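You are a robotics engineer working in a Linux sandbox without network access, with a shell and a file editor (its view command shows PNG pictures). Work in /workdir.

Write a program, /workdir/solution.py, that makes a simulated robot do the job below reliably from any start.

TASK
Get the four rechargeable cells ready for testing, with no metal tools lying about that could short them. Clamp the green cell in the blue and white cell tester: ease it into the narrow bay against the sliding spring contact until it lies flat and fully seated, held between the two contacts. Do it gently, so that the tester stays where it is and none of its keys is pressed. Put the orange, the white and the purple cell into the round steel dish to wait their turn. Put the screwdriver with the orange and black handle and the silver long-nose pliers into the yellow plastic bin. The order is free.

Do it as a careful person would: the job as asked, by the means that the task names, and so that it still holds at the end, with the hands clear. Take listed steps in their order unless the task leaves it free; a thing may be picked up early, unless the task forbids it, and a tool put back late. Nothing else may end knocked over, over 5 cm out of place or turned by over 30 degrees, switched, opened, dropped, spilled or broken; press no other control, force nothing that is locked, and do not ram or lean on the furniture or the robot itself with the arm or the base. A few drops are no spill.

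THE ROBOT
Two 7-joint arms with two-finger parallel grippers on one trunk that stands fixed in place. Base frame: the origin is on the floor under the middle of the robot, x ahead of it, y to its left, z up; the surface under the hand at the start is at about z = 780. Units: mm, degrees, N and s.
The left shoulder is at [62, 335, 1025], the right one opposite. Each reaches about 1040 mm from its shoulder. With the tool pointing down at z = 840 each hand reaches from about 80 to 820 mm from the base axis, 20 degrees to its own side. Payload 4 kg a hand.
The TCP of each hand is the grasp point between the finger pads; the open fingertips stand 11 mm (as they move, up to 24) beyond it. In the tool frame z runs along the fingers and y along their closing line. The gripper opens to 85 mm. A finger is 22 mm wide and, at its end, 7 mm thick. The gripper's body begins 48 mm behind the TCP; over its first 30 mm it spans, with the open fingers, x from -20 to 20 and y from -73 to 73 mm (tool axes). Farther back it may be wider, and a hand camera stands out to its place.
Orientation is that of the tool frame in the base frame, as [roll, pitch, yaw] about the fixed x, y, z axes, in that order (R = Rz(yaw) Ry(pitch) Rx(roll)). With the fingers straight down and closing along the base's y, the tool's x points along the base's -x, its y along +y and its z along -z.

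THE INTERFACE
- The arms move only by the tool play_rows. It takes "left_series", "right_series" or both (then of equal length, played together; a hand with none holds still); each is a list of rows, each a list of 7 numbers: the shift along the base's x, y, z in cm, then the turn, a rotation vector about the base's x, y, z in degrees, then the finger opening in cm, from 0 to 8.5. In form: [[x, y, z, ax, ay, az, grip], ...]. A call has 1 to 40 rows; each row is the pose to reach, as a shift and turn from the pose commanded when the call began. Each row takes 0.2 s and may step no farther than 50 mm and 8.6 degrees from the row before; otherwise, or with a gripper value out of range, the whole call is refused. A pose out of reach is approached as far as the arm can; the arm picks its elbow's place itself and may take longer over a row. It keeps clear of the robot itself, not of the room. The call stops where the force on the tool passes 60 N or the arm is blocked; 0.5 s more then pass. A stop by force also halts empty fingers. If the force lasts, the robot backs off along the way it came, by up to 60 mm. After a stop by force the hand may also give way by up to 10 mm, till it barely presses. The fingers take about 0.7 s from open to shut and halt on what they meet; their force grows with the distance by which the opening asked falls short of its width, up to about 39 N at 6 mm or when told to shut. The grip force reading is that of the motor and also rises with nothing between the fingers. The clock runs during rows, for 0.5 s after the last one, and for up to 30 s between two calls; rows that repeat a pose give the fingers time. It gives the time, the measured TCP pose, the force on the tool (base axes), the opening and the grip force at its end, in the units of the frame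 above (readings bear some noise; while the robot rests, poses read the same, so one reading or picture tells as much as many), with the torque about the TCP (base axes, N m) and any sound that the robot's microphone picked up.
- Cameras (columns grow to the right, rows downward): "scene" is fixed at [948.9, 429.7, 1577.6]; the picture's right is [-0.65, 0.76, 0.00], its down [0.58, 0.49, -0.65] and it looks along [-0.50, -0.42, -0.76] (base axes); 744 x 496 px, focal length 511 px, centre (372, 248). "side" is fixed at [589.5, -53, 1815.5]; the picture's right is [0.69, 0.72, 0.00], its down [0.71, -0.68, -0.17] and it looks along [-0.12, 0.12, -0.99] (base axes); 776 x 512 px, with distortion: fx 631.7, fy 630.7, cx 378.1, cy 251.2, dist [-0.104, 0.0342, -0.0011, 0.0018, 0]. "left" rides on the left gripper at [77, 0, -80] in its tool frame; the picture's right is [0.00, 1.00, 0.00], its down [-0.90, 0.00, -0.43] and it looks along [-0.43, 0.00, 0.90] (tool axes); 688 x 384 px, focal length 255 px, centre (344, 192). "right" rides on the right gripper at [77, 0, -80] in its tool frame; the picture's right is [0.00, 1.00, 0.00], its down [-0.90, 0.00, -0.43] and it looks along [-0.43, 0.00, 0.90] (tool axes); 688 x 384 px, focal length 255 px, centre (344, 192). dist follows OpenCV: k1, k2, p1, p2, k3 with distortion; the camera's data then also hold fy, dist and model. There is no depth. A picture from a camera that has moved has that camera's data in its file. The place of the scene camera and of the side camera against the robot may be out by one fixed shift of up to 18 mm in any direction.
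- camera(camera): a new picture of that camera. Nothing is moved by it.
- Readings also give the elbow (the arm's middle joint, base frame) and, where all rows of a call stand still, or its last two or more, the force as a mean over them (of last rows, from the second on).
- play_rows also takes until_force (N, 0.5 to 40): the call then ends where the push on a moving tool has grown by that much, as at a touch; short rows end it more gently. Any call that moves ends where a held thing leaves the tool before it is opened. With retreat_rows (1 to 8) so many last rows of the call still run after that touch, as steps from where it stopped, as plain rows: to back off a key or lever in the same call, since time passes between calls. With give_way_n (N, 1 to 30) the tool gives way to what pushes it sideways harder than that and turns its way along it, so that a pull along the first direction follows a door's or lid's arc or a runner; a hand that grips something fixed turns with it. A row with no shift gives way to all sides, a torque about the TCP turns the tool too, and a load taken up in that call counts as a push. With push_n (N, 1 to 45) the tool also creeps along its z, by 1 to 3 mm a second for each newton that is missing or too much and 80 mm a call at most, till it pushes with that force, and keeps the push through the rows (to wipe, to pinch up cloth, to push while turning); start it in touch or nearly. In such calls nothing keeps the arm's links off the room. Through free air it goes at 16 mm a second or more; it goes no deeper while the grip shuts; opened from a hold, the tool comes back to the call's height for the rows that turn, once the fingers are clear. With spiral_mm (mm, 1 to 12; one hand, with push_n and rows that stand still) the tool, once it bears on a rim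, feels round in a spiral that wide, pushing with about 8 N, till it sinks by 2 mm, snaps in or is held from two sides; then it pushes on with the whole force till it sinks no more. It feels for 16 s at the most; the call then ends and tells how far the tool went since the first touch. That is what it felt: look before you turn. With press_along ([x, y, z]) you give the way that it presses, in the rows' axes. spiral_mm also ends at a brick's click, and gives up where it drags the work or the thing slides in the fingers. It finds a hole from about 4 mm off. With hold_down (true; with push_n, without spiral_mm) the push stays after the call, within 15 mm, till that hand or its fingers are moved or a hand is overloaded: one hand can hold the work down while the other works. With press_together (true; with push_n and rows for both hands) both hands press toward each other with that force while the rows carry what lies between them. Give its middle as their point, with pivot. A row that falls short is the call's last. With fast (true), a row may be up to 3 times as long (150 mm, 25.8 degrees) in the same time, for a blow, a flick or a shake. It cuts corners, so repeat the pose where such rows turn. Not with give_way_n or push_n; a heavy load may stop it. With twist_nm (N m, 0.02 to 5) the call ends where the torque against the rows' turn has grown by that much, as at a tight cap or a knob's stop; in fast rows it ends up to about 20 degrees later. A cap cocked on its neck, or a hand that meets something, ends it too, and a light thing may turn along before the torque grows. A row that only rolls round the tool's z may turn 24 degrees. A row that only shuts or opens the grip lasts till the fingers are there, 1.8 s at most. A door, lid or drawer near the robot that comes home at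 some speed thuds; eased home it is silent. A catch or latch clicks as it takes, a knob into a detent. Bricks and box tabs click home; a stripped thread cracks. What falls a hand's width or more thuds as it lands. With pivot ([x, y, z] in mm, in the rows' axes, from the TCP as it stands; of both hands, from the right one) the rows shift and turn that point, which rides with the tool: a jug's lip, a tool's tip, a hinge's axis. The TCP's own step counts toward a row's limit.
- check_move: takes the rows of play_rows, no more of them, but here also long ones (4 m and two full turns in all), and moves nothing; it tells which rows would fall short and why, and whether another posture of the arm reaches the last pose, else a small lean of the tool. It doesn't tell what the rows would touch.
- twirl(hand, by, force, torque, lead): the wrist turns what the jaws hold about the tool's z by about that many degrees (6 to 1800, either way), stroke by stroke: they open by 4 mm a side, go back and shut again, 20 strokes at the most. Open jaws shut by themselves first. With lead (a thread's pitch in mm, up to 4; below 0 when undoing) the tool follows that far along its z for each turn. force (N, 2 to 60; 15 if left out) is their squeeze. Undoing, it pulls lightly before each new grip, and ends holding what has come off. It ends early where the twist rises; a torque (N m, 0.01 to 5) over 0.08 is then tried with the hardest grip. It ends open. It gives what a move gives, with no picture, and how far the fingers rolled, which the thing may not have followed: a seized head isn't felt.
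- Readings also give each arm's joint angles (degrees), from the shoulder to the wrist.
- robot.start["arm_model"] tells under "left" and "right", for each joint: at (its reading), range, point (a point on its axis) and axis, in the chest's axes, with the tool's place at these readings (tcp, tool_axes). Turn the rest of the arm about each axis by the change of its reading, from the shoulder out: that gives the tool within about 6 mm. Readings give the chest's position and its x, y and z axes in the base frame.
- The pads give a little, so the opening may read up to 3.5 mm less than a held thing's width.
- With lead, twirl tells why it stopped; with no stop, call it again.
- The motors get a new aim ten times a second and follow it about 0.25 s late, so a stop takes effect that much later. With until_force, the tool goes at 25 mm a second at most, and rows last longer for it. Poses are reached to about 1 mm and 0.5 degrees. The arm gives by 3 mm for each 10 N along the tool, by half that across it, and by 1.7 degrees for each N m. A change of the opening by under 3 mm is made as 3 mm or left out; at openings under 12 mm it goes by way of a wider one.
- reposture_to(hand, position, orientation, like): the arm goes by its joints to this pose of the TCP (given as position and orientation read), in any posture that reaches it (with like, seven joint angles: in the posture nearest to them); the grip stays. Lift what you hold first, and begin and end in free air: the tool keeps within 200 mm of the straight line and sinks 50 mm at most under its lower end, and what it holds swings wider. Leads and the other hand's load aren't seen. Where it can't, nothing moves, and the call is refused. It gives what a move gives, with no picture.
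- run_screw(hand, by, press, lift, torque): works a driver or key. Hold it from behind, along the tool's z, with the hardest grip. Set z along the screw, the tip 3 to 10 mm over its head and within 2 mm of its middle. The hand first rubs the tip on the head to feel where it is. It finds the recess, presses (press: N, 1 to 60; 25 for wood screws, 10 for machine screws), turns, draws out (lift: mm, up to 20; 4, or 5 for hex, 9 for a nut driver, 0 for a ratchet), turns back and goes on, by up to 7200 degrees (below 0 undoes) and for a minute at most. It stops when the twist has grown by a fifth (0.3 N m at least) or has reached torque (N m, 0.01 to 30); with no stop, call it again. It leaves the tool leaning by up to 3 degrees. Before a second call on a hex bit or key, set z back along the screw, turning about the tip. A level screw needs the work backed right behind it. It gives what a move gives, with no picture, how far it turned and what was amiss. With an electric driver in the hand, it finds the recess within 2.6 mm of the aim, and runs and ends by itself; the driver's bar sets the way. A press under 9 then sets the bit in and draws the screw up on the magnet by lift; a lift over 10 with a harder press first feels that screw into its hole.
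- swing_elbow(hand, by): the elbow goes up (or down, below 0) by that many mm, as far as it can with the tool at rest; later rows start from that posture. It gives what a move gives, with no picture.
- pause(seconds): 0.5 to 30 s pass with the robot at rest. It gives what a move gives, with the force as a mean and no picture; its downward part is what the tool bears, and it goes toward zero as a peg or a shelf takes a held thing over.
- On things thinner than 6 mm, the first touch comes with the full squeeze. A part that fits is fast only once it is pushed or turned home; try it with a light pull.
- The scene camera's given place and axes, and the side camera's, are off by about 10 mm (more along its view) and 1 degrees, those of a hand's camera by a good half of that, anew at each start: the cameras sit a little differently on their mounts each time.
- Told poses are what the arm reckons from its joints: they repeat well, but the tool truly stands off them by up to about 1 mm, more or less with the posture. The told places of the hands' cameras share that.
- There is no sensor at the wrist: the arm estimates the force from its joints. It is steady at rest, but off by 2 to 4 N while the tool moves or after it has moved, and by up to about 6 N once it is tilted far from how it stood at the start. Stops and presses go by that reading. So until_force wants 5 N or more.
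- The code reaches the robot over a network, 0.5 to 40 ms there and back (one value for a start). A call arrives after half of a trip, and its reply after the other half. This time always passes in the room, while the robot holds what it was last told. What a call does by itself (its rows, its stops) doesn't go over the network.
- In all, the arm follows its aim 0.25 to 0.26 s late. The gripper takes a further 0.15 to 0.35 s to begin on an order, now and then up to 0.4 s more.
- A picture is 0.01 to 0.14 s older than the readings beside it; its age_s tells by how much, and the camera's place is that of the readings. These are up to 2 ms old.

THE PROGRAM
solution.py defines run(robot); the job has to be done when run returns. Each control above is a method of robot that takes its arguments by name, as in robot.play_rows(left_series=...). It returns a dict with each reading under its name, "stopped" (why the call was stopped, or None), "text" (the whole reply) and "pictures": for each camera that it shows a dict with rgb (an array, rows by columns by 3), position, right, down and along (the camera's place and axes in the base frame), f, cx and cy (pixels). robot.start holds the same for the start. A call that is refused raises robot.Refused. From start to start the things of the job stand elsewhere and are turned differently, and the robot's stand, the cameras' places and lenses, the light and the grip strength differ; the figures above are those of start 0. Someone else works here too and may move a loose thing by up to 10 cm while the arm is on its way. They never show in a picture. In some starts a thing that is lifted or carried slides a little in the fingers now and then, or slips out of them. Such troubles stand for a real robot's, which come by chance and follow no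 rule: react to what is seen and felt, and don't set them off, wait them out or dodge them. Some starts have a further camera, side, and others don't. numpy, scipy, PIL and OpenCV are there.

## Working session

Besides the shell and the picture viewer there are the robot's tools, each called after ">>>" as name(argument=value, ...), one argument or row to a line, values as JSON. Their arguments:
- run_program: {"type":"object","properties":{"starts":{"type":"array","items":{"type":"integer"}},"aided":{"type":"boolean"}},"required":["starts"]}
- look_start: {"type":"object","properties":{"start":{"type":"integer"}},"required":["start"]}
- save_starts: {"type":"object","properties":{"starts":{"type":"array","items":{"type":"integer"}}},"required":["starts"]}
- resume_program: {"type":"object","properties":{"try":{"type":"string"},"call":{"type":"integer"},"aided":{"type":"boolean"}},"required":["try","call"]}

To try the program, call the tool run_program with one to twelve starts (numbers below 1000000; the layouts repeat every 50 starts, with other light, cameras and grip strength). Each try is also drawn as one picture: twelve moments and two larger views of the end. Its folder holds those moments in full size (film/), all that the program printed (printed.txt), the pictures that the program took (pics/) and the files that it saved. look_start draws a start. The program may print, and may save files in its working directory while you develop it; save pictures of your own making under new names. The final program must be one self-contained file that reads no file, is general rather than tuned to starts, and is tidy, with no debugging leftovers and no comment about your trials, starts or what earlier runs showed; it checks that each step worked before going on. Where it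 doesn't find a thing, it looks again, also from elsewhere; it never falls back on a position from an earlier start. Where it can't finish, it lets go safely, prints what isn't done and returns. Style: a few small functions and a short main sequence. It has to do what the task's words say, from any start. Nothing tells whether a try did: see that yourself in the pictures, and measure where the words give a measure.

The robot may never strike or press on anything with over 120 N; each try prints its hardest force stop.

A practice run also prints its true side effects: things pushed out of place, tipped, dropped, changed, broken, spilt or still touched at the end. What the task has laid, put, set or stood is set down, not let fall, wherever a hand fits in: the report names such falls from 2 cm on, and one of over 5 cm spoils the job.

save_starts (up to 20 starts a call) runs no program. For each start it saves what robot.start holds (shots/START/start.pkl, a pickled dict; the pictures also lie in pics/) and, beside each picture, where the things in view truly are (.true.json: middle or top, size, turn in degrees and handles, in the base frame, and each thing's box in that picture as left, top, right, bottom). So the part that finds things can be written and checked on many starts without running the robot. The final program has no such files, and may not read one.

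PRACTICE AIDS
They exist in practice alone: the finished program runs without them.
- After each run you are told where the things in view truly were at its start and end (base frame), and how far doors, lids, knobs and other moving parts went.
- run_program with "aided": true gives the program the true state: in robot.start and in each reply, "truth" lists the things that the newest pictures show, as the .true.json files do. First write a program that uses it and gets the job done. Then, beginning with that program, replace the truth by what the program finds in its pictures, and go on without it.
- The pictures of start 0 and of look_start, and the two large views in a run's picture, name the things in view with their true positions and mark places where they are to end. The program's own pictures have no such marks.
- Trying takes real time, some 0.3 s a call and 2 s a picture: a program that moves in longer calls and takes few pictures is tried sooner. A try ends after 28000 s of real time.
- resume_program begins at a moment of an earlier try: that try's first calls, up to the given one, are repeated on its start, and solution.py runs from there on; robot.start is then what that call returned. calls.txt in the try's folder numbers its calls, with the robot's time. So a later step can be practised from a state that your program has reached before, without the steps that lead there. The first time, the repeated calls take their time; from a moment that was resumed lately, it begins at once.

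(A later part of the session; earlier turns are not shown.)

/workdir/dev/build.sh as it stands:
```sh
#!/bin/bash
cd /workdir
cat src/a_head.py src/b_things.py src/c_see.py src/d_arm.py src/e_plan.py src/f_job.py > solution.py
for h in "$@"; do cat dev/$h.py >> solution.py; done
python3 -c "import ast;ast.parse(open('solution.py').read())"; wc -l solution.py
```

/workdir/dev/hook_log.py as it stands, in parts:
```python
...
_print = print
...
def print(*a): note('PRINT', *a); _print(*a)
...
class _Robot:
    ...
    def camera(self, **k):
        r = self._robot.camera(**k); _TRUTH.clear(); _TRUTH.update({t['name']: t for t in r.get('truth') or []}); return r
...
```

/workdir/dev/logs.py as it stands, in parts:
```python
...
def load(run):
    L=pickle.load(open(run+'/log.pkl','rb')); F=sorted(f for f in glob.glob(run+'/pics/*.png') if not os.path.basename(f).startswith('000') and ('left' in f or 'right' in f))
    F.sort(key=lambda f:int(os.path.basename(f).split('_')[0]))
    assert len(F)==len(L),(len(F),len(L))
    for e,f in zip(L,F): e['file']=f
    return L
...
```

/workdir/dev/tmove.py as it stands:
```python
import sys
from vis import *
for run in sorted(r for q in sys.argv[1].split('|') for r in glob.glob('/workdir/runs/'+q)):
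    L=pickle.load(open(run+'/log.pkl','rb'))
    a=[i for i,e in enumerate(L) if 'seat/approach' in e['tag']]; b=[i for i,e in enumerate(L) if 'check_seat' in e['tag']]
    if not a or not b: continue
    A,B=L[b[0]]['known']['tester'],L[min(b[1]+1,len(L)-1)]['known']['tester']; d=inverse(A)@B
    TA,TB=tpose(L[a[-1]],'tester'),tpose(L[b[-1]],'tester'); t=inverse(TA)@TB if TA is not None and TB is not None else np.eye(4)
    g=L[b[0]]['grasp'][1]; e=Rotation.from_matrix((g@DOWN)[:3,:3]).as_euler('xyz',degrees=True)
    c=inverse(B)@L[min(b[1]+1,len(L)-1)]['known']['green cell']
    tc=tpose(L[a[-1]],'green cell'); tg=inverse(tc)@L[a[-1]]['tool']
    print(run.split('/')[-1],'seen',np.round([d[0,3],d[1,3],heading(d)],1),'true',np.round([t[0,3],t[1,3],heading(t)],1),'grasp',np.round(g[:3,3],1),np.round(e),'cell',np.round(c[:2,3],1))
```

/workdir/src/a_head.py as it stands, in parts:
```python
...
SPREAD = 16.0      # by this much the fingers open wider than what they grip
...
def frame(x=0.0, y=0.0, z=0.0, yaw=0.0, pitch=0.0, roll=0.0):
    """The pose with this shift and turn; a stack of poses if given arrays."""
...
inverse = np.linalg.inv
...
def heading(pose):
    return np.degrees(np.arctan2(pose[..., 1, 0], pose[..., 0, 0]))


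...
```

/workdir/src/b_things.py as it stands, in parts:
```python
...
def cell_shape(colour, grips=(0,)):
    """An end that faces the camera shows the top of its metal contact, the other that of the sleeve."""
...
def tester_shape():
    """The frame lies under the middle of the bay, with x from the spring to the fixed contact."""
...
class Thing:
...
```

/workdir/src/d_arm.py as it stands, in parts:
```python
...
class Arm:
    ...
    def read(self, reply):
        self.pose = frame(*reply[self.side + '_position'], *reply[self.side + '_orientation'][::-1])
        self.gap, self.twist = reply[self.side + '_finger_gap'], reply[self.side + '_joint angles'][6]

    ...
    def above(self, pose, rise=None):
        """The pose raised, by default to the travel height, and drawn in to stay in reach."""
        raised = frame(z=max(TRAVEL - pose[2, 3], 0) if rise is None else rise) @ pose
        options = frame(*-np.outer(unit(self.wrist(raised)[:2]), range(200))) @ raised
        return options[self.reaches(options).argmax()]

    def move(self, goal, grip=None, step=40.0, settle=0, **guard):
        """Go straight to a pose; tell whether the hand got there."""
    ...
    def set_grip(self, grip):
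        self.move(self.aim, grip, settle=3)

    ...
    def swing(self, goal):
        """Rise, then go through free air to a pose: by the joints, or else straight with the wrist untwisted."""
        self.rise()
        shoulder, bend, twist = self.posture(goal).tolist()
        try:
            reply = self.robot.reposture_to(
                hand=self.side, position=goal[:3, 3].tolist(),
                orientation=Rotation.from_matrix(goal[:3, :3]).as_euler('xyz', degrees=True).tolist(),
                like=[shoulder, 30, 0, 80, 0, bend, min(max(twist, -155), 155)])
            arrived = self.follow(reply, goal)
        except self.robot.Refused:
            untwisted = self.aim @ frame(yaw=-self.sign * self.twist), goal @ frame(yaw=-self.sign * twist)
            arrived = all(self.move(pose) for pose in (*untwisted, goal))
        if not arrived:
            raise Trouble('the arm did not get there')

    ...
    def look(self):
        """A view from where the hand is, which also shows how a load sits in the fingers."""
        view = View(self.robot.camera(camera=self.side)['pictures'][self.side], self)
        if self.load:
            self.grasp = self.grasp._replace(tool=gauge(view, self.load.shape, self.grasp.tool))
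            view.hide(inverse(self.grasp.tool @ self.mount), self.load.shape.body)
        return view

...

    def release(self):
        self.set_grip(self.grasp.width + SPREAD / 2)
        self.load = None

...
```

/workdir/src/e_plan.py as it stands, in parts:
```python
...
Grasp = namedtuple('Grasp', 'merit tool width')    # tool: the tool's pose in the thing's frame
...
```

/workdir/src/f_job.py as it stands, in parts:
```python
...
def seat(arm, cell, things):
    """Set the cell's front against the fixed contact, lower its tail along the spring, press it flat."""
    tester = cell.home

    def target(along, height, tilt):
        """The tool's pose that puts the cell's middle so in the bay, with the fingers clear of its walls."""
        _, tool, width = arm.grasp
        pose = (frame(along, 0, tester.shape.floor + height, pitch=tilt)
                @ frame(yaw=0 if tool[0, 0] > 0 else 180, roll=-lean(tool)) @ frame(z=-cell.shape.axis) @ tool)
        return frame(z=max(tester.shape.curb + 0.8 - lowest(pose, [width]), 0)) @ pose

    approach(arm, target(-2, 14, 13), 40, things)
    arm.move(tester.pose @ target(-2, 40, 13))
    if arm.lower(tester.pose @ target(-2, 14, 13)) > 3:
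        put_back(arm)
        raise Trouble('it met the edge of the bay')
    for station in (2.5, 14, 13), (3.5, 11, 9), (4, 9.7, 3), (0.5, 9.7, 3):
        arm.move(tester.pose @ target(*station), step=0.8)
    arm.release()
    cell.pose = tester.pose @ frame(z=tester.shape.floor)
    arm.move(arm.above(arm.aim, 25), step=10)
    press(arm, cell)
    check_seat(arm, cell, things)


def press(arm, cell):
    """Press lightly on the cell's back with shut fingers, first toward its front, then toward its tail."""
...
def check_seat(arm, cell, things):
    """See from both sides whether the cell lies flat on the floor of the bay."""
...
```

```bash
cd /workdir; cat dev/mk_seat.py; sed -n '178,205p' runs/029_start74/calls.txt | cut -c1-160; python3 dev/tmove.py '026*|027*|029*' 2>&1 | cut -c1-150 || (cd dev; python3 tmove.py '026*|027*|029*')
```

```text
import sys,pickle,numpy as np,subprocess
run,extra=sys.argv[1],(sys.argv[2] if len(sys.argv)>2 else '')
L=pickle.load(open(f'/workdir/runs/{run}/log.pkl','rb'))
i=[k for k,e in enumerate(L) if 'seat/approach' in e['tag']][0]; e=L[i]
subprocess.run('/workdir/dev/build.sh tr hook_log',shell=True)
open('/workdir/solution.py','a').write(f'''
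def run(robot):
    robot = _Robot(robot)
    left, arm = Arm(robot, 'left'), Arm(robot, 'right'); left.other, arm.other = arm, left; left.parked = True
    tester = Thing('tester', tester_shape()); cell = Thing('green cell', cell_shape('green'), home=tester)
    arm.mount, arm.calibrated, arm.grip = np.array({e['mount'].tolist()}), True, 0
    tester.pose = T0 = np.array({e['known']['tester'].tolist()}); cell.origin = cell.pose = np.array({e['known']['green cell'].tolist()})
    arm.load, arm.grasp = cell, Grasp(0, np.array({e['grasp'][1].tolist()}), 14)
    move0 = Arm.move
    def move(self, *a, **k):
        r = move0(self, *a, **k); g = self.grasp; v = self.look(); self.grasp = g; s = refine(v, tester.shape, T0, 0.3); d = inverse(T0) @ s.pose
        t = _TRUTH.get('cell tester bay'); c = _TRUTH.get('green rechargeable cell'); sp = _TRUTH.get('tester spring contact')
        _print(np.round((inverse(T0) @ self.pose)[:3, 3], 1), 'gap', self.gap, self.reply['right_force'], 'seen', np.round([d[0, 3], d[1, 3], heading(d)], 1), round(s.match, 2), t and t['top'][:2], c and (np.round(carry(inverse(T0), [c['centre']])[0], 1), c['tilt']), sp and sp['now'])
        return r
    Arm.move = move
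    globals()['check_seat'] = lambda *a: None
    {extra}
    seat(arm, cell, [tester, cell])
''')
178 429.2 s play_rows
179 430.4 s play_rows
180 431.9 s play_rows
181 433.4 s play_rows
182 434.5 s play_rows
183 436.2 s play_rows
184 436.9 s play_rows
185 439.0 s play_rows
186 439.9 s play_rows
187 440.6 s play_rows
188 442.8 s play_rows
189 443.7 s play_rows
190 444.8 s play_rows
191 445.9 s play_rows
192 448.0 s play_rows
193 452.7 s reposture_to
194 458.6 s play_rows
195 458.6 s camera
196 459.8 s play_rows
197 461.1 s play_rows
198 469.9 s reposture_to
199 475.8 s play_rows
200 475.8 s camera
201 477.1 s play_rows
202 478.4 s play_rows
203 482.4 s reposture_to
204 487.2 s reposture_to
205 487.2 s camera
026_start50 seen [ 0.3 -1.5  0.3] true [-0.4 -2.  -0. ] grasp [ 1.2  0.  26.4] [0. 3. 0.] cell [-0.8  0. ]
026_start56 seen [ 1.1 -2.3  0.7] true [ 0.6 -2.2  1. ] grasp [ 4.1  0.  28.5] [-0. 13.  0.] cell [1.3 0.8]
026_start57 seen [ 0.2 -0.2  0.1] true [ 0.  0. -0.] grasp [-0.8 -0.  27.2] [  0.   3. 180.] cell [ 0.8 -0.3]
026_start58 seen [ 1.5 -0.4 -0.2] true [ 1.  -0.2 -0. ] grasp [ 0.5  0.  26.9] [-0.  5.  0.] cell [-1.5 -0.2]
026_start59 seen [-0.3 -0.1  0.1] true [-1.   0.2 -0. ] grasp [ 0.4 -0.  25.9] [ 0. -2. -0.] cell [ 1.3 -0.4]
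026_start60 seen [ 0.4 -0.3  0.1] true [-1.   0.2 -0. ] grasp [ 0.1 -0.  26.5] [ 0. -2. -0.] cell [-0.6  0.1]
026_start61 seen [0.  0.1 0.2] true [-1.   0.2 -0. ] grasp [-2.8  0.  27.2] [  0.   4. 180.] cell [-0.7 -0.5]
026_start81 seen [ 0.6 -0.1 -0.2] true [ 0. -0. -0.] grasp [-0.6  0.  27. ] [-0.  0. -0.] cell [ 0.8 -0.1]
027_start110 seen [ 0.7  0.7 -0. ] true [ 1.  -0.2 -0. ] grasp [ 0.4 -0.  28.1] [  0.   0. 180.] cell [ 1.4 -0.1]
027_start62 seen [ 4.6 -0.2 -0.7] true [-1.2 -0.8 -0. ] grasp [ 0.9 -0.  27. ] [-0.  4. -0.] cell [-3.   1.2]
027_start63 seen [-0.6 -0.6  0. ] true [-0.2 -1.  -0. ] grasp [ 1.8  0.  27.5] [-0.  3.  0.] cell [0.2 0.1]
027_start64 seen [ 0.8 -0.1  0.1] true [ 0. -0. -0.] grasp [-0.2 -0.  27.4] [-0. -0. -0.] cell [ 1.  -0.5]
027_start65 seen [-0.2 -0.2 -0. ] true [ 0.  0. -0.] grasp [ 1.4  0.  26.7] [-0.  4. -0.] cell [-0.6 -0.2]
027_start66 seen [-1.2 -4.2  1.8] true [-0.8 -3.9  2. ] grasp [ 5.8 -0.  28.4] [-0. 16. -0.] cell [1.4 0. ]
027_start67 seen [ 0.4 -0.2 -0.1] true [ 1.2  0.8 -0. ] grasp [-0.7 -0.  28.2] [-0.  0.  0.] cell [1.6 0.1]
027_start68 seen [ 1.5  0.1 -0.1] true [ 1.  -0.2 -0. ] grasp [-1.   1.8 28.1] [-5.  0. -0.] cell [ 1.  -0.6]
029_start69 seen [ 2.2  0.4 -0.2] true [ 2.  -0.4 -0. ] grasp [-0.4  0.  27.9] [  0.   1. 180.] cell [ 1.2 -0.5]
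029_start70 seen [ 0.8  0.6 -0.2] true [ 0.  0. -0.] grasp [-3.7 -0.  28. ] [ 0. -9.  0.] cell [ 1.3 -0.4]
029_start71 seen [-0.   0.3  0.2] true [-1.   0.2 -0. ] grasp [ 2.1  4.3 27.2] [-12.   3.  -1.] cell [-0.4 -0.6]
029_start72 seen [ 0.4  0.3 -0. ] true [ 0.  0. -0.] grasp [-0.3  0.  27.5] [-0.  0.  0.] cell [ 1.2 -0.7]
029_start73 seen [ 0.9  0.1 -0.2] true [ 1.  -0.2 -0. ] grasp [ 1.4  0.  28. ] [-0.  5.  0.] cell [-0.5  0. ]
029_start74 seen [ 0.8 -2.6  0.9] true [ 0.4 -3.1  1. ] grasp [ 0.3 -0.  27.9] [  0.   1. 180.] cell [ 1.1 -0. ]
029_start75 seen [-0.   0.2 -0.2] true [ 0.  0. -0.] grasp [-2.1  0.  27.3] [  0.   4. 180.] cell [-0.3 -0.3]
029_start76 seen [ 0.7 -0.8 -0.2] true [ 0.  0. -0.] grasp [-1.4 -0.  26.7] [  0.   3. 180.] cell [-0.3  0.4]
```

```bash
cd /workdir; cat > solution.py <<'E'
def run(robot):
    r = robot.camera(camera='right')
    for t in r.get('truth') or []:
        if t['name'] in ('cell tester bay', 'green rechargeable cell'):
            print(t)
E
```

```text
(no output)
```

>>> resume_program(
  try="029_start74",
  call=182,
  aided=true,
)

```text
start 74: the program ran to its end; ended at 434 s after 1 calls; force stops 0; side effects: none; picture: runs/030_start74/film.png
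truly, at the start (base frame, mm): green rechargeable cell middle [311.0, 74.0, 787.0], turned 99.0 degrees; cell tester bay top [464.0, -107.0, 798.0], turned -78.0 degrees; orange rechargeable cell middle [324.0, -34.0, 787.0], turned -71.0 degrees; steel parts dish middle [598.0, 204.0, 801.0], turned -91.0 degrees; white rechargeable cell middle [652.0, -35.0, 787.0], turned 158.0 degrees; purple rechargeable cell middle [420.0, -10.0, 787.0], turned -90.0 degrees; cross screwdriver middle [512.0, 78.0, 795.0], turned 174.0 degrees; hardware bin middle [347.0, 232.0, 842.0], turned 93.0 degrees; long-nose pliers middle [805.0, 228.0, 783.0], turned -97.0 degrees; tester off button middle [458.0, -129.0, 800.0], slid to -0.0 (shut 0.0, open 2.0); tester zero button middle [470.0, -126.0, 800.0], slid to -0.0 (shut 0.0, open 2.0); tester hold button middle [482.0, -125.0, 800.0], slid to -0.0 (shut 0.0, open 2.0); shielding bag with spare parts middle [406.0, -130.0, 786.0], turned -90.0 degrees; inlet wire middle [364.0, -243.0, 817.0]; tester test button middle [495.0, -123.0, 800.0], slid to -0.0 (shut 0.0, open 2.0); mains fan rotor middle [323.0, -203.0, 800.0], turned to -0.0 degrees (shut 0.0, open 360.0)
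truly, at the end (base frame, mm): green rechargeable cell middle [465.0, -109.0, 808.0], turned 105.0 degrees; cell tester bay top [465.0, -110.0, 798.0], turned -77.0 degrees; orange rechargeable cell middle [615.0, 233.0, 801.0], turned -157.0 degrees; steel parts dish middle [598.0, 204.0, 801.0], turned -91.0 degrees; white rechargeable cell middle [612.0, 176.0, 801.0], turned -176.0 degrees; purple rechargeable cell middle [576.0, 231.0, 801.0], turned -176.0 degrees; cross screwdriver middle [346.0, 221.0, 804.0], turned -147.0 degrees; hardware bin middle [347.0, 232.0, 842.0], turned 93.0 degrees; long-nose pliers middle [391.0, 220.0, 787.0], turned -68.0 degrees; tester zero button middle [471.0, -129.0, 800.0], slid to -0.0 (shut 0.0, open 2.0); tester off button middle [459.0, -132.0, 800.0], slid to -0.0 (shut 0.0, open 2.0); tester hold button middle [484.0, -127.0, 800.0], slid to -0.0 (shut 0.0, open 2.0); tester test button middle [496.0, -125.0, 800.0], slid to -0.0 (shut 0.0, open 2.0); tester on button middle [510.0, -123.0, 800.0], slid to -0.0 (shut 0.0, open 2.0); blue and white cell tester middle [506.0, -111.0, 795.0], turned -89.0 degrees; grey trimmer knob middle [454.0, -159.0, 783.0], turned -90.0 degrees
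truly, parts that move: tester off button slides from 0 (shut) to 2 (open) mm: -0 at the start, -0 to -0 on the way, -0 at the end; tester zero button slides from 0 (shut) to 2 (open) mm: -0 at the start, -0 to -0 on the way, -0 at the end; tester hold button slides from 0 (shut) to 2 (open) mm: -0 at the start, -0 to -0 on the way, -0 at the end; tester test button slides from 0 (shut) to 2 (open) mm: -0 at the start, -0 to -0 on the way, -0 at the end; mains fan rotor turns from 0 (shut) to 360 (open) degrees: -0 at the start, -0 to -0 on the way, -0 at the end; alcohol spray trigger turns from 0 (shut) to 20 (open) degrees: -0 at the start, -0 to -0 on the way, -0 at the end; tester on button slides from 0 (shut) to 2 (open) mm: -0 at the start, -0 to -0 on the way, -0 at the end; pliers handle turns from 0 (shut) to 28 (open) degrees: -0 at the start, -0 to -0 on the way, 0 at the end
{'name': 'green rechargeable cell', 'centre': [465.0, -109.0, 808.0], 'size': [14.0, 50.0, 14.0], 'yaw': 105.0, 'tilt': 16, 'foot_top_z': [796.0, 820.0]}
{'name': 'cell tester bay', 'top': [465.0, -110.0, 798.0], 'size': [18.0, 53.0], 'yaw': -77.0}
```

>>> resume_program(
  try="029_start74",
  call=180,
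  aided=true,
)

```text
start 74: the program ran to its end; ended at 432 s after 1 calls; force stops 0; side effects: cell tester is still touched; green cell is still touched; picture: runs/031_start74/film.png
truly, at the start (base frame, mm): green rechargeable cell middle [311.0, 74.0, 787.0], turned 99.0 degrees; cell tester bay top [464.0, -107.0, 798.0], turned -78.0 degrees; orange rechargeable cell middle [324.0, -34.0, 787.0], turned -71.0 degrees; steel parts dish middle [598.0, 204.0, 801.0], turned -91.0 degrees; white rechargeable cell middle [652.0, -35.0, 787.0], turned 158.0 degrees; purple rechargeable cell middle [420.0, -10.0, 787.0], turned -90.0 degrees; cross screwdriver middle [512.0, 78.0, 795.0], turned 174.0 degrees; hardware bin middle [347.0, 232.0, 842.0], turned 93.0 degrees; long-nose pliers middle [805.0, 228.0, 783.0], turned -97.0 degrees; tester off button middle [458.0, -129.0, 800.0], slid to -0.0 (shut 0.0, open 2.0); tester zero button middle [470.0, -126.0, 800.0], slid to -0.0 (shut 0.0, open 2.0); tester hold button middle [482.0, -125.0, 800.0], slid to -0.0 (shut 0.0, open 2.0); shielding bag with spare parts middle [406.0, -130.0, 786.0], turned -90.0 degrees; inlet wire middle [364.0, -243.0, 817.0]; tester test button middle [495.0, -123.0, 800.0], slid to -0.0 (shut 0.0, open 2.0); mains fan rotor middle [323.0, -203.0, 800.0], turned to -0.0 degrees (shut 0.0, open 360.0)
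truly, at the end (base frame, mm): green rechargeable cell middle [466.0, -107.0, 809.0], turned 102.0 degrees; cell tester bay top [466.0, -107.0, 798.0], turned -78.0 degrees; orange rechargeable cell middle [615.0, 233.0, 801.0], turned -157.0 degrees; steel parts dish middle [598.0, 204.0, 801.0], turned -91.0 degrees; white rechargeable cell middle [612.0, 176.0, 801.0], turned -176.0 degrees; purple rechargeable cell middle [576.0, 231.0, 801.0], turned -176.0 degrees; cross screwdriver middle [346.0, 221.0, 804.0], turned -147.0 degrees; hardware bin middle [347.0, 232.0, 842.0], turned 93.0 degrees; long-nose pliers middle [391.0, 220.0, 787.0], turned -68.0 degrees; tester zero button middle [471.0, -126.0, 800.0], slid to -0.0 (shut 0.0, open 2.0); tester off button middle [459.0, -128.0, 800.0], slid to -0.0 (shut 0.0, open 2.0); tester hold button middle [484.0, -124.0, 800.0], slid to -0.0 (shut 0.0, open 2.0); tester test button middle [497.0, -123.0, 800.0], slid to -0.0 (shut 0.0, open 2.0); tester on button middle [511.0, -120.0, 800.0], slid to -0.0 (shut 0.0, open 2.0); blue and white cell tester middle [507.0, -109.0, 795.0], turned -90.0 degrees; yellow wire offcut middle [498.0, -141.0, 781.0]
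truly, parts that move: tester off button slides from 0 (shut) to 2 (open) mm: -0 at the start, -0 to -0 on the way, -0 at the end; tester zero button slides from 0 (shut) to 2 (open) mm: -0 at the start, -0 to -0 on the way, -0 at the end; tester hold button slides from 0 (shut) to 2 (open) mm: -0 at the start, -0 to -0 on the way, -0 at the end; tester test button slides from 0 (shut) to 2 (open) mm: -0 at the start, -0 to -0 on the way, -0 at the end; mains fan rotor turns from 0 (shut) to 360 (open) degrees: -0 at the start, -0 to -0 on the way, -0 at the end; alcohol spray trigger turns from 0 (shut) to 20 (open) degrees: -0 at the start, -0 to -0 on the way, -0 at the end; tester on button slides from 0 (shut) to 2 (open) mm: -0 at the start, -0 to -0 on the way, -0 at the end; pliers handle turns from 0 (shut) to 28 (open) degrees: -0 at the start, -0 to -0 on the way, 0 at the end
{'name': 'green rechargeable cell', 'centre': [466.0, -107.0, 809.0], 'size': [14.0, 50.0, 14.0], 'yaw': 102.0, 'tilt': 2, 'foot_top_z': [801.0, 817.0]}
{'name': 'cell tester bay', 'top': [466.0, -107.0, 798.0], 'size': [18.0, 53.0], 'yaw': -78.0}
```

>>> resume_program(
  try="029_start74",
  call=179,
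  aided=true,
)

```text
start 74: the program ran to its end; ended at 430 s after 1 calls; force stops 0; side effects: cell tester is still touched; green cell is still touched; picture: runs/032_start74/film.png
truly, at the start (base frame, mm): green rechargeable cell middle [311.0, 74.0, 787.0], turned 99.0 degrees; cell tester bay top [464.0, -107.0, 798.0], turned -78.0 degrees; orange rechargeable cell middle [324.0, -34.0, 787.0], turned -71.0 degrees; steel parts dish middle [598.0, 204.0, 801.0], turned -91.0 degrees; white rechargeable cell middle [652.0, -35.0, 787.0], turned 158.0 degrees; purple rechargeable cell middle [420.0, -10.0, 787.0], turned -90.0 degrees; cross screwdriver middle [512.0, 78.0, 795.0], turned 174.0 degrees; hardware bin middle [347.0, 232.0, 842.0], turned 93.0 degrees; long-nose pliers middle [805.0, 228.0, 783.0], turned -97.0 degrees; tester off button middle [458.0, -129.0, 800.0], slid to -0.0 (shut 0.0, open 2.0); tester zero button middle [470.0, -126.0, 800.0], slid to -0.0 (shut 0.0, open 2.0); tester hold button middle [482.0, -125.0, 800.0], slid to -0.0 (shut 0.0, open 2.0); shielding bag with spare parts middle [406.0, -130.0, 786.0], turned -90.0 degrees; inlet wire middle [364.0, -243.0, 817.0]; tester test button middle [495.0, -123.0, 800.0], slid to -0.0 (shut 0.0, open 2.0); mains fan rotor middle [323.0, -203.0, 800.0], turned to -0.0 degrees (shut 0.0, open 360.0)
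truly, at the end (base frame, mm): green rechargeable cell middle [468.0, -106.0, 809.0], turned 102.0 degrees; cell tester bay top [468.0, -106.0, 798.0], turned -79.0 degrees; orange rechargeable cell middle [615.0, 233.0, 801.0], turned -157.0 degrees; steel parts dish middle [598.0, 204.0, 801.0], turned -91.0 degrees; white rechargeable cell middle [612.0, 176.0, 801.0], turned -176.0 degrees; purple rechargeable cell middle [576.0, 231.0, 801.0], turned -176.0 degrees; cross screwdriver middle [346.0, 221.0, 804.0], turned -147.0 degrees; hardware bin middle [347.0, 232.0, 842.0], turned 93.0 degrees; long-nose pliers middle [391.0, 220.0, 787.0], turned -68.0 degrees; tester zero button middle [473.0, -125.0, 800.0], slid to -0.0 (shut 0.0, open 2.0); tester off button middle [461.0, -127.0, 800.0], slid to -0.0 (shut 0.0, open 2.0); tester hold button middle [486.0, -123.0, 800.0], slid to -0.0 (shut 0.0, open 2.0); tester test button middle [499.0, -122.0, 800.0], slid to -0.0 (shut 0.0, open 2.0); tester on button middle [513.0, -120.0, 800.0], slid to -0.0 (shut 0.0, open 2.0); blue and white cell tester middle [509.0, -108.0, 795.0], turned -90.0 degrees; yellow wire offcut middle [498.0, -141.0, 781.0]
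truly, parts that move: tester off button slides from 0 (shut) to 2 (open) mm: -0 at the start, -0 to -0 on the way, -0 at the end; tester zero button slides from 0 (shut) to 2 (open) mm: -0 at the start, -0 to -0 on the way, -0 at the end; tester hold button slides from 0 (shut) to 2 (open) mm: -0 at the start, -0 to -0 on the way, -0 at the end; tester test button slides from 0 (shut) to 2 (open) mm: -0 at the start, -0 to -0 on the way, -0 at the end; mains fan rotor turns from 0 (shut) to 360 (open) degrees: -0 at the start, -0 to -0 on the way, -0 at the end; alcohol spray trigger turns from 0 (shut) to 20 (open) degrees: -0 at the start, -0 to -0 on the way, -0 at the end; tester on button slides from 0 (shut) to 2 (open) mm: -0 at the start, -0 to -0 on the way, -0 at the end; pliers handle turns from 0 (shut) to 28 (open) degrees: -0 at the start, -0 to -0 on the way, 0 at the end
{'name': 'green rechargeable cell', 'centre': [468.0, -106.0, 809.0], 'size': [14.0, 50.0, 14.0], 'yaw': 102.0, 'tilt': 2, 'foot_top_z': [801.0, 817.0]}
{'name': 'cell tester bay', 'top': [468.0, -106.0, 798.0], 'size': [18.0, 53.0], 'yaw': -79.0}
```

```bash
cd /workdir; python3 - <<'E'
import re
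p='src/d_arm.py'; s=open(p).read()
s=s.replace("""    def release(self):
        self.set_grip(self.grasp.width + SPREAD / 2)
""","""    def release(self, play=SPREAD / 2):
        self.set_grip(self.grasp.width + play)
""")
open(p,'w').write(s)
p='src/f_job.py'; s=open(p).read()
s=s.replace("""        arm.move(tester.pose @ target(*station), step=0.8)
    arm.release()
""","""        arm.move(tester.pose @ target(*station), step=0.8)
    arm.release(play=3.5)    # fingers that open wide may drag the tester along
""")
open(p,'w').write(s)
E
cat > dev/mk_rel.py <<'E'
import sys,pickle,numpy as np,subprocess
run=sys.argv[1]
L=pickle.load(open(f'/workdir/runs/{run}/log.pkl','rb'))
i=[k for k,e in enumerate(L) if 'check_seat' in e['tag']][0]; e=L[i]
subprocess.run('/workdir/dev/build.sh tr hook_log',shell=True)
open('/workdir/solution.py','a').write(f'''
def run(robot):
    robot = _Robot(robot)
    left, arm = Arm(robot, 'left'), Arm(robot, 'right'); left.other, arm.other = arm, left; left.parked = True
    tester = Thing('tester', tester_shape()); cell = Thing('green cell', cell_shape('green'), home=tester)
    arm.mount, arm.calibrated, arm.grip = np.array({e['mount'].tolist()}), True, 0
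    tester.pose = T0 = np.array({e['known']['tester'].tolist()})
    arm.load, arm.grasp = cell, Grasp(0, np.array({e['grasp'][1].tolist()}), 14)
    arm.aim = frame(z=-0.4) @ arm.pose
    arm.release(play=3.5); _print(arm.gap)
    cell.pose = tester.pose @ frame(z=tester.shape.floor)
    arm.move(arm.above(arm.aim, 25), step=10)
    arm.look(); _print(_TRUTH.get('cell tester bay'), _TRUTH.get('green rechargeable cell'))
    press(arm, cell)
    check_seat(arm, cell, [tester, cell]); d = inverse(T0) @ tester.pose
    _print(cell.done, np.round([d[0, 3], d[1, 3], heading(d)], 1))
''')
E
python3 dev/mk_rel.py 029_start74; grep -n "release/set_grip" runs/027_start66/log.txt | tail -1; grep -B1 " $(grep 'release/set_grip' runs/027_start66/log.txt | tail -1 | awk '{print $1}') s" runs/027_start66/calls.txt
```

```text
1088 solution.py
340:   463.6 right release/set_grip/move/follow [ 409.9 -158.5  830.1] gap 22.0 F [-0.7  1.1  4.9] j7 -37.7  
198 461.9 s play_rows
199 463.6 s play_rows
```

>>> resume_program(
  try="029_start74",
  call=180,
  aided=true,
)

```text
start 74: the program ran to its end; ended at 476 s after 21 calls; force stops 0; side effects: none; picture: runs/033_start74/film.png
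truly, at the start (base frame, mm): green rechargeable cell middle [311.0, 74.0, 787.0], turned 99.0 degrees; cell tester bay top [464.0, -107.0, 798.0], turned -78.0 degrees; orange rechargeable cell middle [324.0, -34.0, 787.0], turned -71.0 degrees; steel parts dish middle [598.0, 204.0, 801.0], turned -91.0 degrees; white rechargeable cell middle [652.0, -35.0, 787.0], turned 158.0 degrees; purple rechargeable cell middle [420.0, -10.0, 787.0], turned -90.0 degrees; cross screwdriver middle [512.0, 78.0, 795.0], turned 174.0 degrees; hardware bin middle [347.0, 232.0, 842.0], turned 93.0 degrees; long-nose pliers middle [805.0, 228.0, 783.0], turned -97.0 degrees; tester off button middle [458.0, -129.0, 800.0], slid to -0.0 (shut 0.0, open 2.0); tester zero button middle [470.0, -126.0, 800.0], slid to -0.0 (shut 0.0, open 2.0); tester hold button middle [482.0, -125.0, 800.0], slid to -0.0 (shut 0.0, open 2.0); shielding bag with spare parts middle [406.0, -130.0, 786.0], turned -90.0 degrees; inlet wire middle [364.0, -243.0, 817.0]; tester test button middle [495.0, -123.0, 800.0], slid to -0.0 (shut 0.0, open 2.0); mains fan rotor middle [323.0, -203.0, 800.0], turned to -0.0 degrees (shut 0.0, open 360.0)
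truly, at the end (base frame, mm): green rechargeable cell middle [465.0, -108.0, 805.0], turned 102.0 degrees; cell tester bay top [465.0, -109.0, 798.0], turned -77.0 degrees; orange rechargeable cell middle [615.0, 233.0, 801.0], turned -157.0 degrees; steel parts dish middle [598.0, 204.0, 801.0], turned -91.0 degrees; white rechargeable cell middle [612.0, 176.0, 801.0], turned -176.0 degrees; purple rechargeable cell middle [576.0, 231.0, 801.0], turned -176.0 degrees; cross screwdriver middle [346.0, 221.0, 804.0], turned -147.0 degrees; hardware bin middle [347.0, 232.0, 842.0], turned 93.0 degrees; long-nose pliers middle [391.0, 220.0, 787.0], turned -68.0 degrees; tester spring contact middle [441.0, -115.0, 804.0], slid to 0.4 (shut 0.0, open 4.0); tester zero button middle [471.0, -128.0, 800.0], slid to -0.0 (shut 0.0, open 2.0); tester off button middle [459.0, -131.0, 800.0], slid to -0.0 (shut 0.0, open 2.0); tester hold button middle [484.0, -126.0, 800.0], slid to -0.0 (shut 0.0, open 2.0); tester test button middle [496.0, -125.0, 800.0], slid to -0.0 (shut 0.0, open 2.0); tester on button middle [510.0, -122.0, 800.0], slid to -0.0 (shut 0.0, open 2.0); blue and white cell tester middle [506.0, -111.0, 795.0], turned -89.0 degrees
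truly, parts that move: tester off button slides from 0 (shut) to 2 (open) mm: -0 at the start, -0 to -0 on the way, -0 at the end; tester zero button slides from 0 (shut) to 2 (open) mm: -0 at the start, -0 to -0 on the way, -0 at the end; tester hold button slides from 0 (shut) to 2 (open) mm: -0 at the start, -0 to -0 on the way, -0 at the end; tester test button slides from 0 (shut) to 2 (open) mm: -0 at the start, -0 to -0 on the way, -0 at the end; mains fan rotor turns from 0 (shut) to 360 (open) degrees: -0 at the start, -0 to -0 on the way, -0 at the end; tester on button slides from 0 (shut) to 2 (open) mm: -0 at the start, -0 to -0 on the way, -0 at the end; tester spring contact slides from 0 (shut) to 4 (open) mm: 0.4 at the start, 0.4 to 0.4 on the way, 0.4 at the end
17.9
{'name': 'cell tester bay', 'top': [465.0, -109.0, 798.0], 'size': [18.0, 53.0], 'yaw': -77.0} {'name': 'green rechargeable cell', 'centre': [465.0, -109.0, 808.0], 'size': [14.0, 50.0, 14.0], 'yaw': 105.0, 'tilt': 17, 'foot_top_z': [796.0, 820.0]}
True [ 1.  -2.3  0.8]
```

```bash
cd /workdir; sed -i 's/arm.aim = frame(z=-0.4) @ arm.pose/arm.aim = frame(z=-0.4) @ arm.pose; arm.move(arm.above(arm.aim, 1.2)); _print(arm.pose[:3, 3], arm.reply["right_force"])/' dev/mk_rel.py; python3 dev/mk_rel.py 029_start74
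```

```text
1088 solution.py
```

>>> resume_program(
  try="029_start74",
  call=180,
  aided=true,
)

```text
start 74: the program ran to its end; ended at 477 s after 22 calls; force stops 0; side effects: none; picture: runs/034_start74/film.png
truly, at the start (base frame, mm): green rechargeable cell middle [311.0, 74.0, 787.0], turned 99.0 degrees; cell tester bay top [464.0, -107.0, 798.0], turned -78.0 degrees; orange rechargeable cell middle [324.0, -34.0, 787.0], turned -71.0 degrees; steel parts dish middle [598.0, 204.0, 801.0], turned -91.0 degrees; white rechargeable cell middle [652.0, -35.0, 787.0], turned 158.0 degrees; purple rechargeable cell middle [420.0, -10.0, 787.0], turned -90.0 degrees; cross screwdriver middle [512.0, 78.0, 795.0], turned 174.0 degrees; hardware bin middle [347.0, 232.0, 842.0], turned 93.0 degrees; long-nose pliers middle [805.0, 228.0, 783.0], turned -97.0 degrees; tester off button middle [458.0, -129.0, 800.0], slid to -0.0 (shut 0.0, open 2.0); tester zero button middle [470.0, -126.0, 800.0], slid to -0.0 (shut 0.0, open 2.0); tester hold button middle [482.0, -125.0, 800.0], slid to -0.0 (shut 0.0, open 2.0); shielding bag with spare parts middle [406.0, -130.0, 786.0], turned -90.0 degrees; inlet wire middle [364.0, -243.0, 817.0]; tester test button middle [495.0, -123.0, 800.0], slid to -0.0 (shut 0.0, open 2.0); mains fan rotor middle [323.0, -203.0, 800.0], turned to -0.0 degrees (shut 0.0, open 360.0)
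truly, at the end (base frame, mm): green rechargeable cell middle [465.0, -107.0, 805.0], turned 102.0 degrees; cell tester bay top [464.0, -107.0, 798.0], turned -78.0 degrees; orange rechargeable cell middle [615.0, 233.0, 801.0], turned -157.0 degrees; steel parts dish middle [598.0, 204.0, 801.0], turned -91.0 degrees; white rechargeable cell middle [612.0, 176.0, 801.0], turned -176.0 degrees; purple rechargeable cell middle [576.0, 231.0, 801.0], turned -176.0 degrees; cross screwdriver middle [346.0, 221.0, 804.0], turned -147.0 degrees; hardware bin middle [347.0, 232.0, 842.0], turned 93.0 degrees; long-nose pliers middle [391.0, 220.0, 787.0], turned -68.0 degrees; tester spring contact middle [439.0, -112.0, 804.0], slid to 0.5 (shut 0.0, open 4.0); tester zero button middle [470.0, -126.0, 800.0], slid to -0.0 (shut 0.0, open 2.0); tester off button middle [458.0, -129.0, 800.0], slid to -0.0 (shut 0.0, open 2.0); tester hold button middle [482.0, -125.0, 800.0], slid to -0.0 (shut 0.0, open 2.0); tester test button middle [495.0, -123.0, 800.0], slid to -0.0 (shut 0.0, open 2.0); tester on button middle [509.0, -121.0, 800.0], slid to -0.0 (shut 0.0, open 2.0); blue and white cell tester middle [505.0, -109.0, 795.0], turned -90.0 degrees
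truly, parts that move: tester off button slides from 0 (shut) to 2 (open) mm: -0 at the start, -0 to -0 on the way, -0 at the end; tester zero button slides from 0 (shut) to 2 (open) mm: -0 at the start, -0 to -0 on the way, -0 at the end; tester hold button slides from 0 (shut) to 2 (open) mm: -0 at the start, -0 to -0 on the way, -0 at the end; tester test button slides from 0 (shut) to 2 (open) mm: -0 at the start, -0 to -0 on the way, -0 at the end; mains fan rotor turns from 0 (shut) to 360 (open) degrees: -0 at the start, -0 to -0 on the way, -0 at the end; tester on button slides from 0 (shut) to 2 (open) mm: -0 at the start, -0 to -0 on the way, -0 at the end; tester spring contact slides from 0 (shut) to 4 (open) mm: 0.5 at the start, 0.5 to 0.5 on the way, 0.5 at the end
[ 465.5 -107.7  829.2] [1.7, -1.1, 1.7]
17.9
{'name': 'cell tester bay', 'top': [464.0, -107.0, 798.0], 'size': [18.0, 53.0], 'yaw': -78.0} {'name': 'green rechargeable cell', 'centre': [464.0, -107.0, 808.0], 'size': [14.0, 50.0, 14.0], 'yaw': 102.0, 'tilt': 8, 'foot_top_z': [798.0, 819.0]}
True [ 0.7  0.3 -0.2]
```

```bash
cd /workdir; python3 - <<'E'
p='src/d_arm.py'; s=open(p).read()
s=s.replace("""    def release(self, play=SPREAD / 2):
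        self.set_grip(self.grasp.width + play)
""","""    def release(self):
        self.set_grip(self.grasp.width + SPREAD / 2)
""")
open(p,'w').write(s)
p='src/f_job.py'; s=open(p).read()
s=s.replace("""    arm.release(play=3.5)    # fingers that open wide may drag the tester along
""","""    arm.move(arm.above(arm.aim, 1.2))    # fingers that bear on the walls would drag the tester as they open
    arm.release()
""")
open(p,'w').write(s)
E
sed -i 's/arm.release(play=3.5)/arm.release()/; s/frame(z=-0.4) @ arm.pose/frame(z=-0.8) @ arm.pose/' dev/mk_rel.py; python3 dev/mk_rel.py 027_start66; sed -n 333,341p runs/027_start66/log.txt | cut -c1-140
```

```text
1089 solution.py
    SPOT tester 0.97 [ 414.3 -156.9  780. ] 11.8 err [0.3 0.  0. ] 0.3  
   454.6 right bring_home/seat/move/follow [ 411.6 -157.3  859.9] gap 14.3 F [0.1 0.7 0. ] j7 -27.4  
   456.1 right seat/lower/move/follow [ 411.4 -157.9  833.8] gap 14.3 F [0.  0.7 1.1] j7 -28.9  
   457.8 right bring_home/seat/move/follow [ 416.2 -156.1  834. ] gap 14.3 F [-1.4  0.3  1.7] j7 -28.7  
   459.1 right bring_home/seat/move/follow [ 415.6 -156.5  831.5] gap 14.3 F [-0.6  0.5  2.2] j7 -31.2  
   460.4 right bring_home/seat/move/follow [ 413.6 -156.9  830.4] gap 14.3 F [0.3 1.1 1.5] j7 -37.4  
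   461.9 right bring_home/seat/move/follow [ 411.1 -157.9  830.4] gap 14.3 F [1.6 1.8 4.9] j7 -37.6  
   463.6 right release/set_grip/move/follow [ 409.9 -158.5  830.1] gap 22.0 F [-0.7  1.1  4.9] j7 -37.7  
   464.7 right bring_home/seat/move/follow [ 409.7 -158.   854.9] gap 22.0 F [-0.8  1.2  0.1] j7 -35.1  
```

>>> resume_program(
  try="027_start66",
  call=198,
  aided=true,
)

```text
start 66: the program ran to its end; ended at 507 s after 22 calls; force stops 0; side effects: none; picture: runs/035_start66/film.png
truly, at the start (base frame, mm): green rechargeable cell middle [267.0, 20.0, 787.0], turned 140.0 degrees; cell tester bay top [414.0, -157.0, 798.0], turned -78.0 degrees; orange rechargeable cell middle [285.0, -75.0, 787.0], turned 176.0 degrees; steel parts dish middle [562.0, 169.0, 801.0], turned -39.0 degrees; white rechargeable cell middle [611.0, -99.0, 787.0], turned -165.0 degrees; purple rechargeable cell middle [389.0, -69.0, 787.0], turned 126.0 degrees; cross screwdriver middle [530.0, 10.0, 795.0], turned -10.0 degrees; hardware bin middle [305.0, 166.0, 842.0], turned -73.0 degrees; long-nose pliers middle [734.0, 71.0, 783.0], turned 10.0 degrees; tester off button middle [408.0, -179.0, 800.0], slid to -0.0 (shut 0.0, open 2.0); tester zero button middle [420.0, -176.0, 800.0], slid to -0.0 (shut 0.0, open 2.0); tester hold button middle [432.0, -175.0, 800.0], slid to -0.0 (shut 0.0, open 2.0); tester test button middle [445.0, -173.0, 800.0], slid to -0.0 (shut 0.0, open 2.0); inlet wire middle [314.0, -293.0, 817.0]; shielding bag with spare parts middle [356.0, -179.0, 786.0], turned -90.0 degrees; blue and white cell tester middle [455.0, -159.0, 795.0], turned -90.0 degrees
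truly, at the end (base frame, mm): green rechargeable cell middle [414.0, -157.0, 805.0], turned 102.0 degrees; cell tester bay top [413.0, -157.0, 798.0], turned -78.0 degrees; orange rechargeable cell middle [585.0, 152.0, 801.0], turned 112.0 degrees; steel parts dish middle [562.0, 169.0, 801.0], turned -39.0 degrees; white rechargeable cell middle [534.0, 159.0, 801.0], turned 92.0 degrees; purple rechargeable cell middle [584.0, 200.0, 801.0], turned -88.0 degrees; cross screwdriver middle [312.0, 147.0, 804.0], turned -7.0 degrees; hardware bin middle [305.0, 166.0, 842.0], turned -74.0 degrees; long-nose pliers middle [291.0, 144.0, 787.0], turned -76.0 degrees; tester spring contact middle [389.0, -163.0, 804.0], slid to 0.5 (shut 0.0, open 4.0); tester zero button middle [420.0, -176.0, 800.0], slid to -0.0 (shut 0.0, open 2.0); tester off button middle [408.0, -179.0, 800.0], slid to -0.0 (shut 0.0, open 2.0); tester hold button middle [432.0, -175.0, 800.0], slid to -0.0 (shut 0.0, open 2.0); tester test button middle [445.0, -173.0, 800.0], slid to -0.0 (shut 0.0, open 2.0); tester on button middle [459.0, -170.0, 800.0], slid to -0.0 (shut 0.0, open 2.0); blue and white cell tester middle [455.0, -159.0, 795.0], turned -90.0 degrees
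truly, parts that move: tester off button slides from 0 (shut) to 2 (open) mm: -0 at the start, -0 to -0 on the way, -0 at the end; tester zero button slides from 0 (shut) to 2 (open) mm: -0 at the start, -0 to -0 on the way, -0 at the end; tester hold button slides from 0 (shut) to 2 (open) mm: -0 at the start, -0 to -0 on the way, -0 at the end; tester test button slides from 0 (shut) to 2 (open) mm: -0 at the start, -0 to -0 on the way, -0 at the end; tester spring contact slides from 0 (shut) to 4 (open) mm: -0 at the start, -0 to 0.5 on the way, 0.5 at the end; tester on button slides from 0 (shut) to 2 (open) mm: -0 at the start, -0 to -0 on the way, -0 at the end
[ 410.7 -158.3  830.3] [0.4, 1.1, 1.9]
22.9
{'name': 'cell tester bay', 'top': [413.0, -157.0, 798.0], 'size': [18.0, 53.0], 'yaw': -78.0} {'name': 'green rechargeable cell', 'centre': [414.0, -157.0, 806.0], 'size': [14.0, 50.0, 14.0], 'yaw': 102.0, 'tilt': 1, 'foot_top_z': [799.0, 814.0]}
True [-1.  -0.5  0.2]
```

```bash
cd /workdir; sed -i "s/raise Trouble('the arm did not get there')/raise Trouble('the move was cut short')/" src/d_arm.py; dev/build.sh tr hook_log
```

```text
1089 solution.py
```

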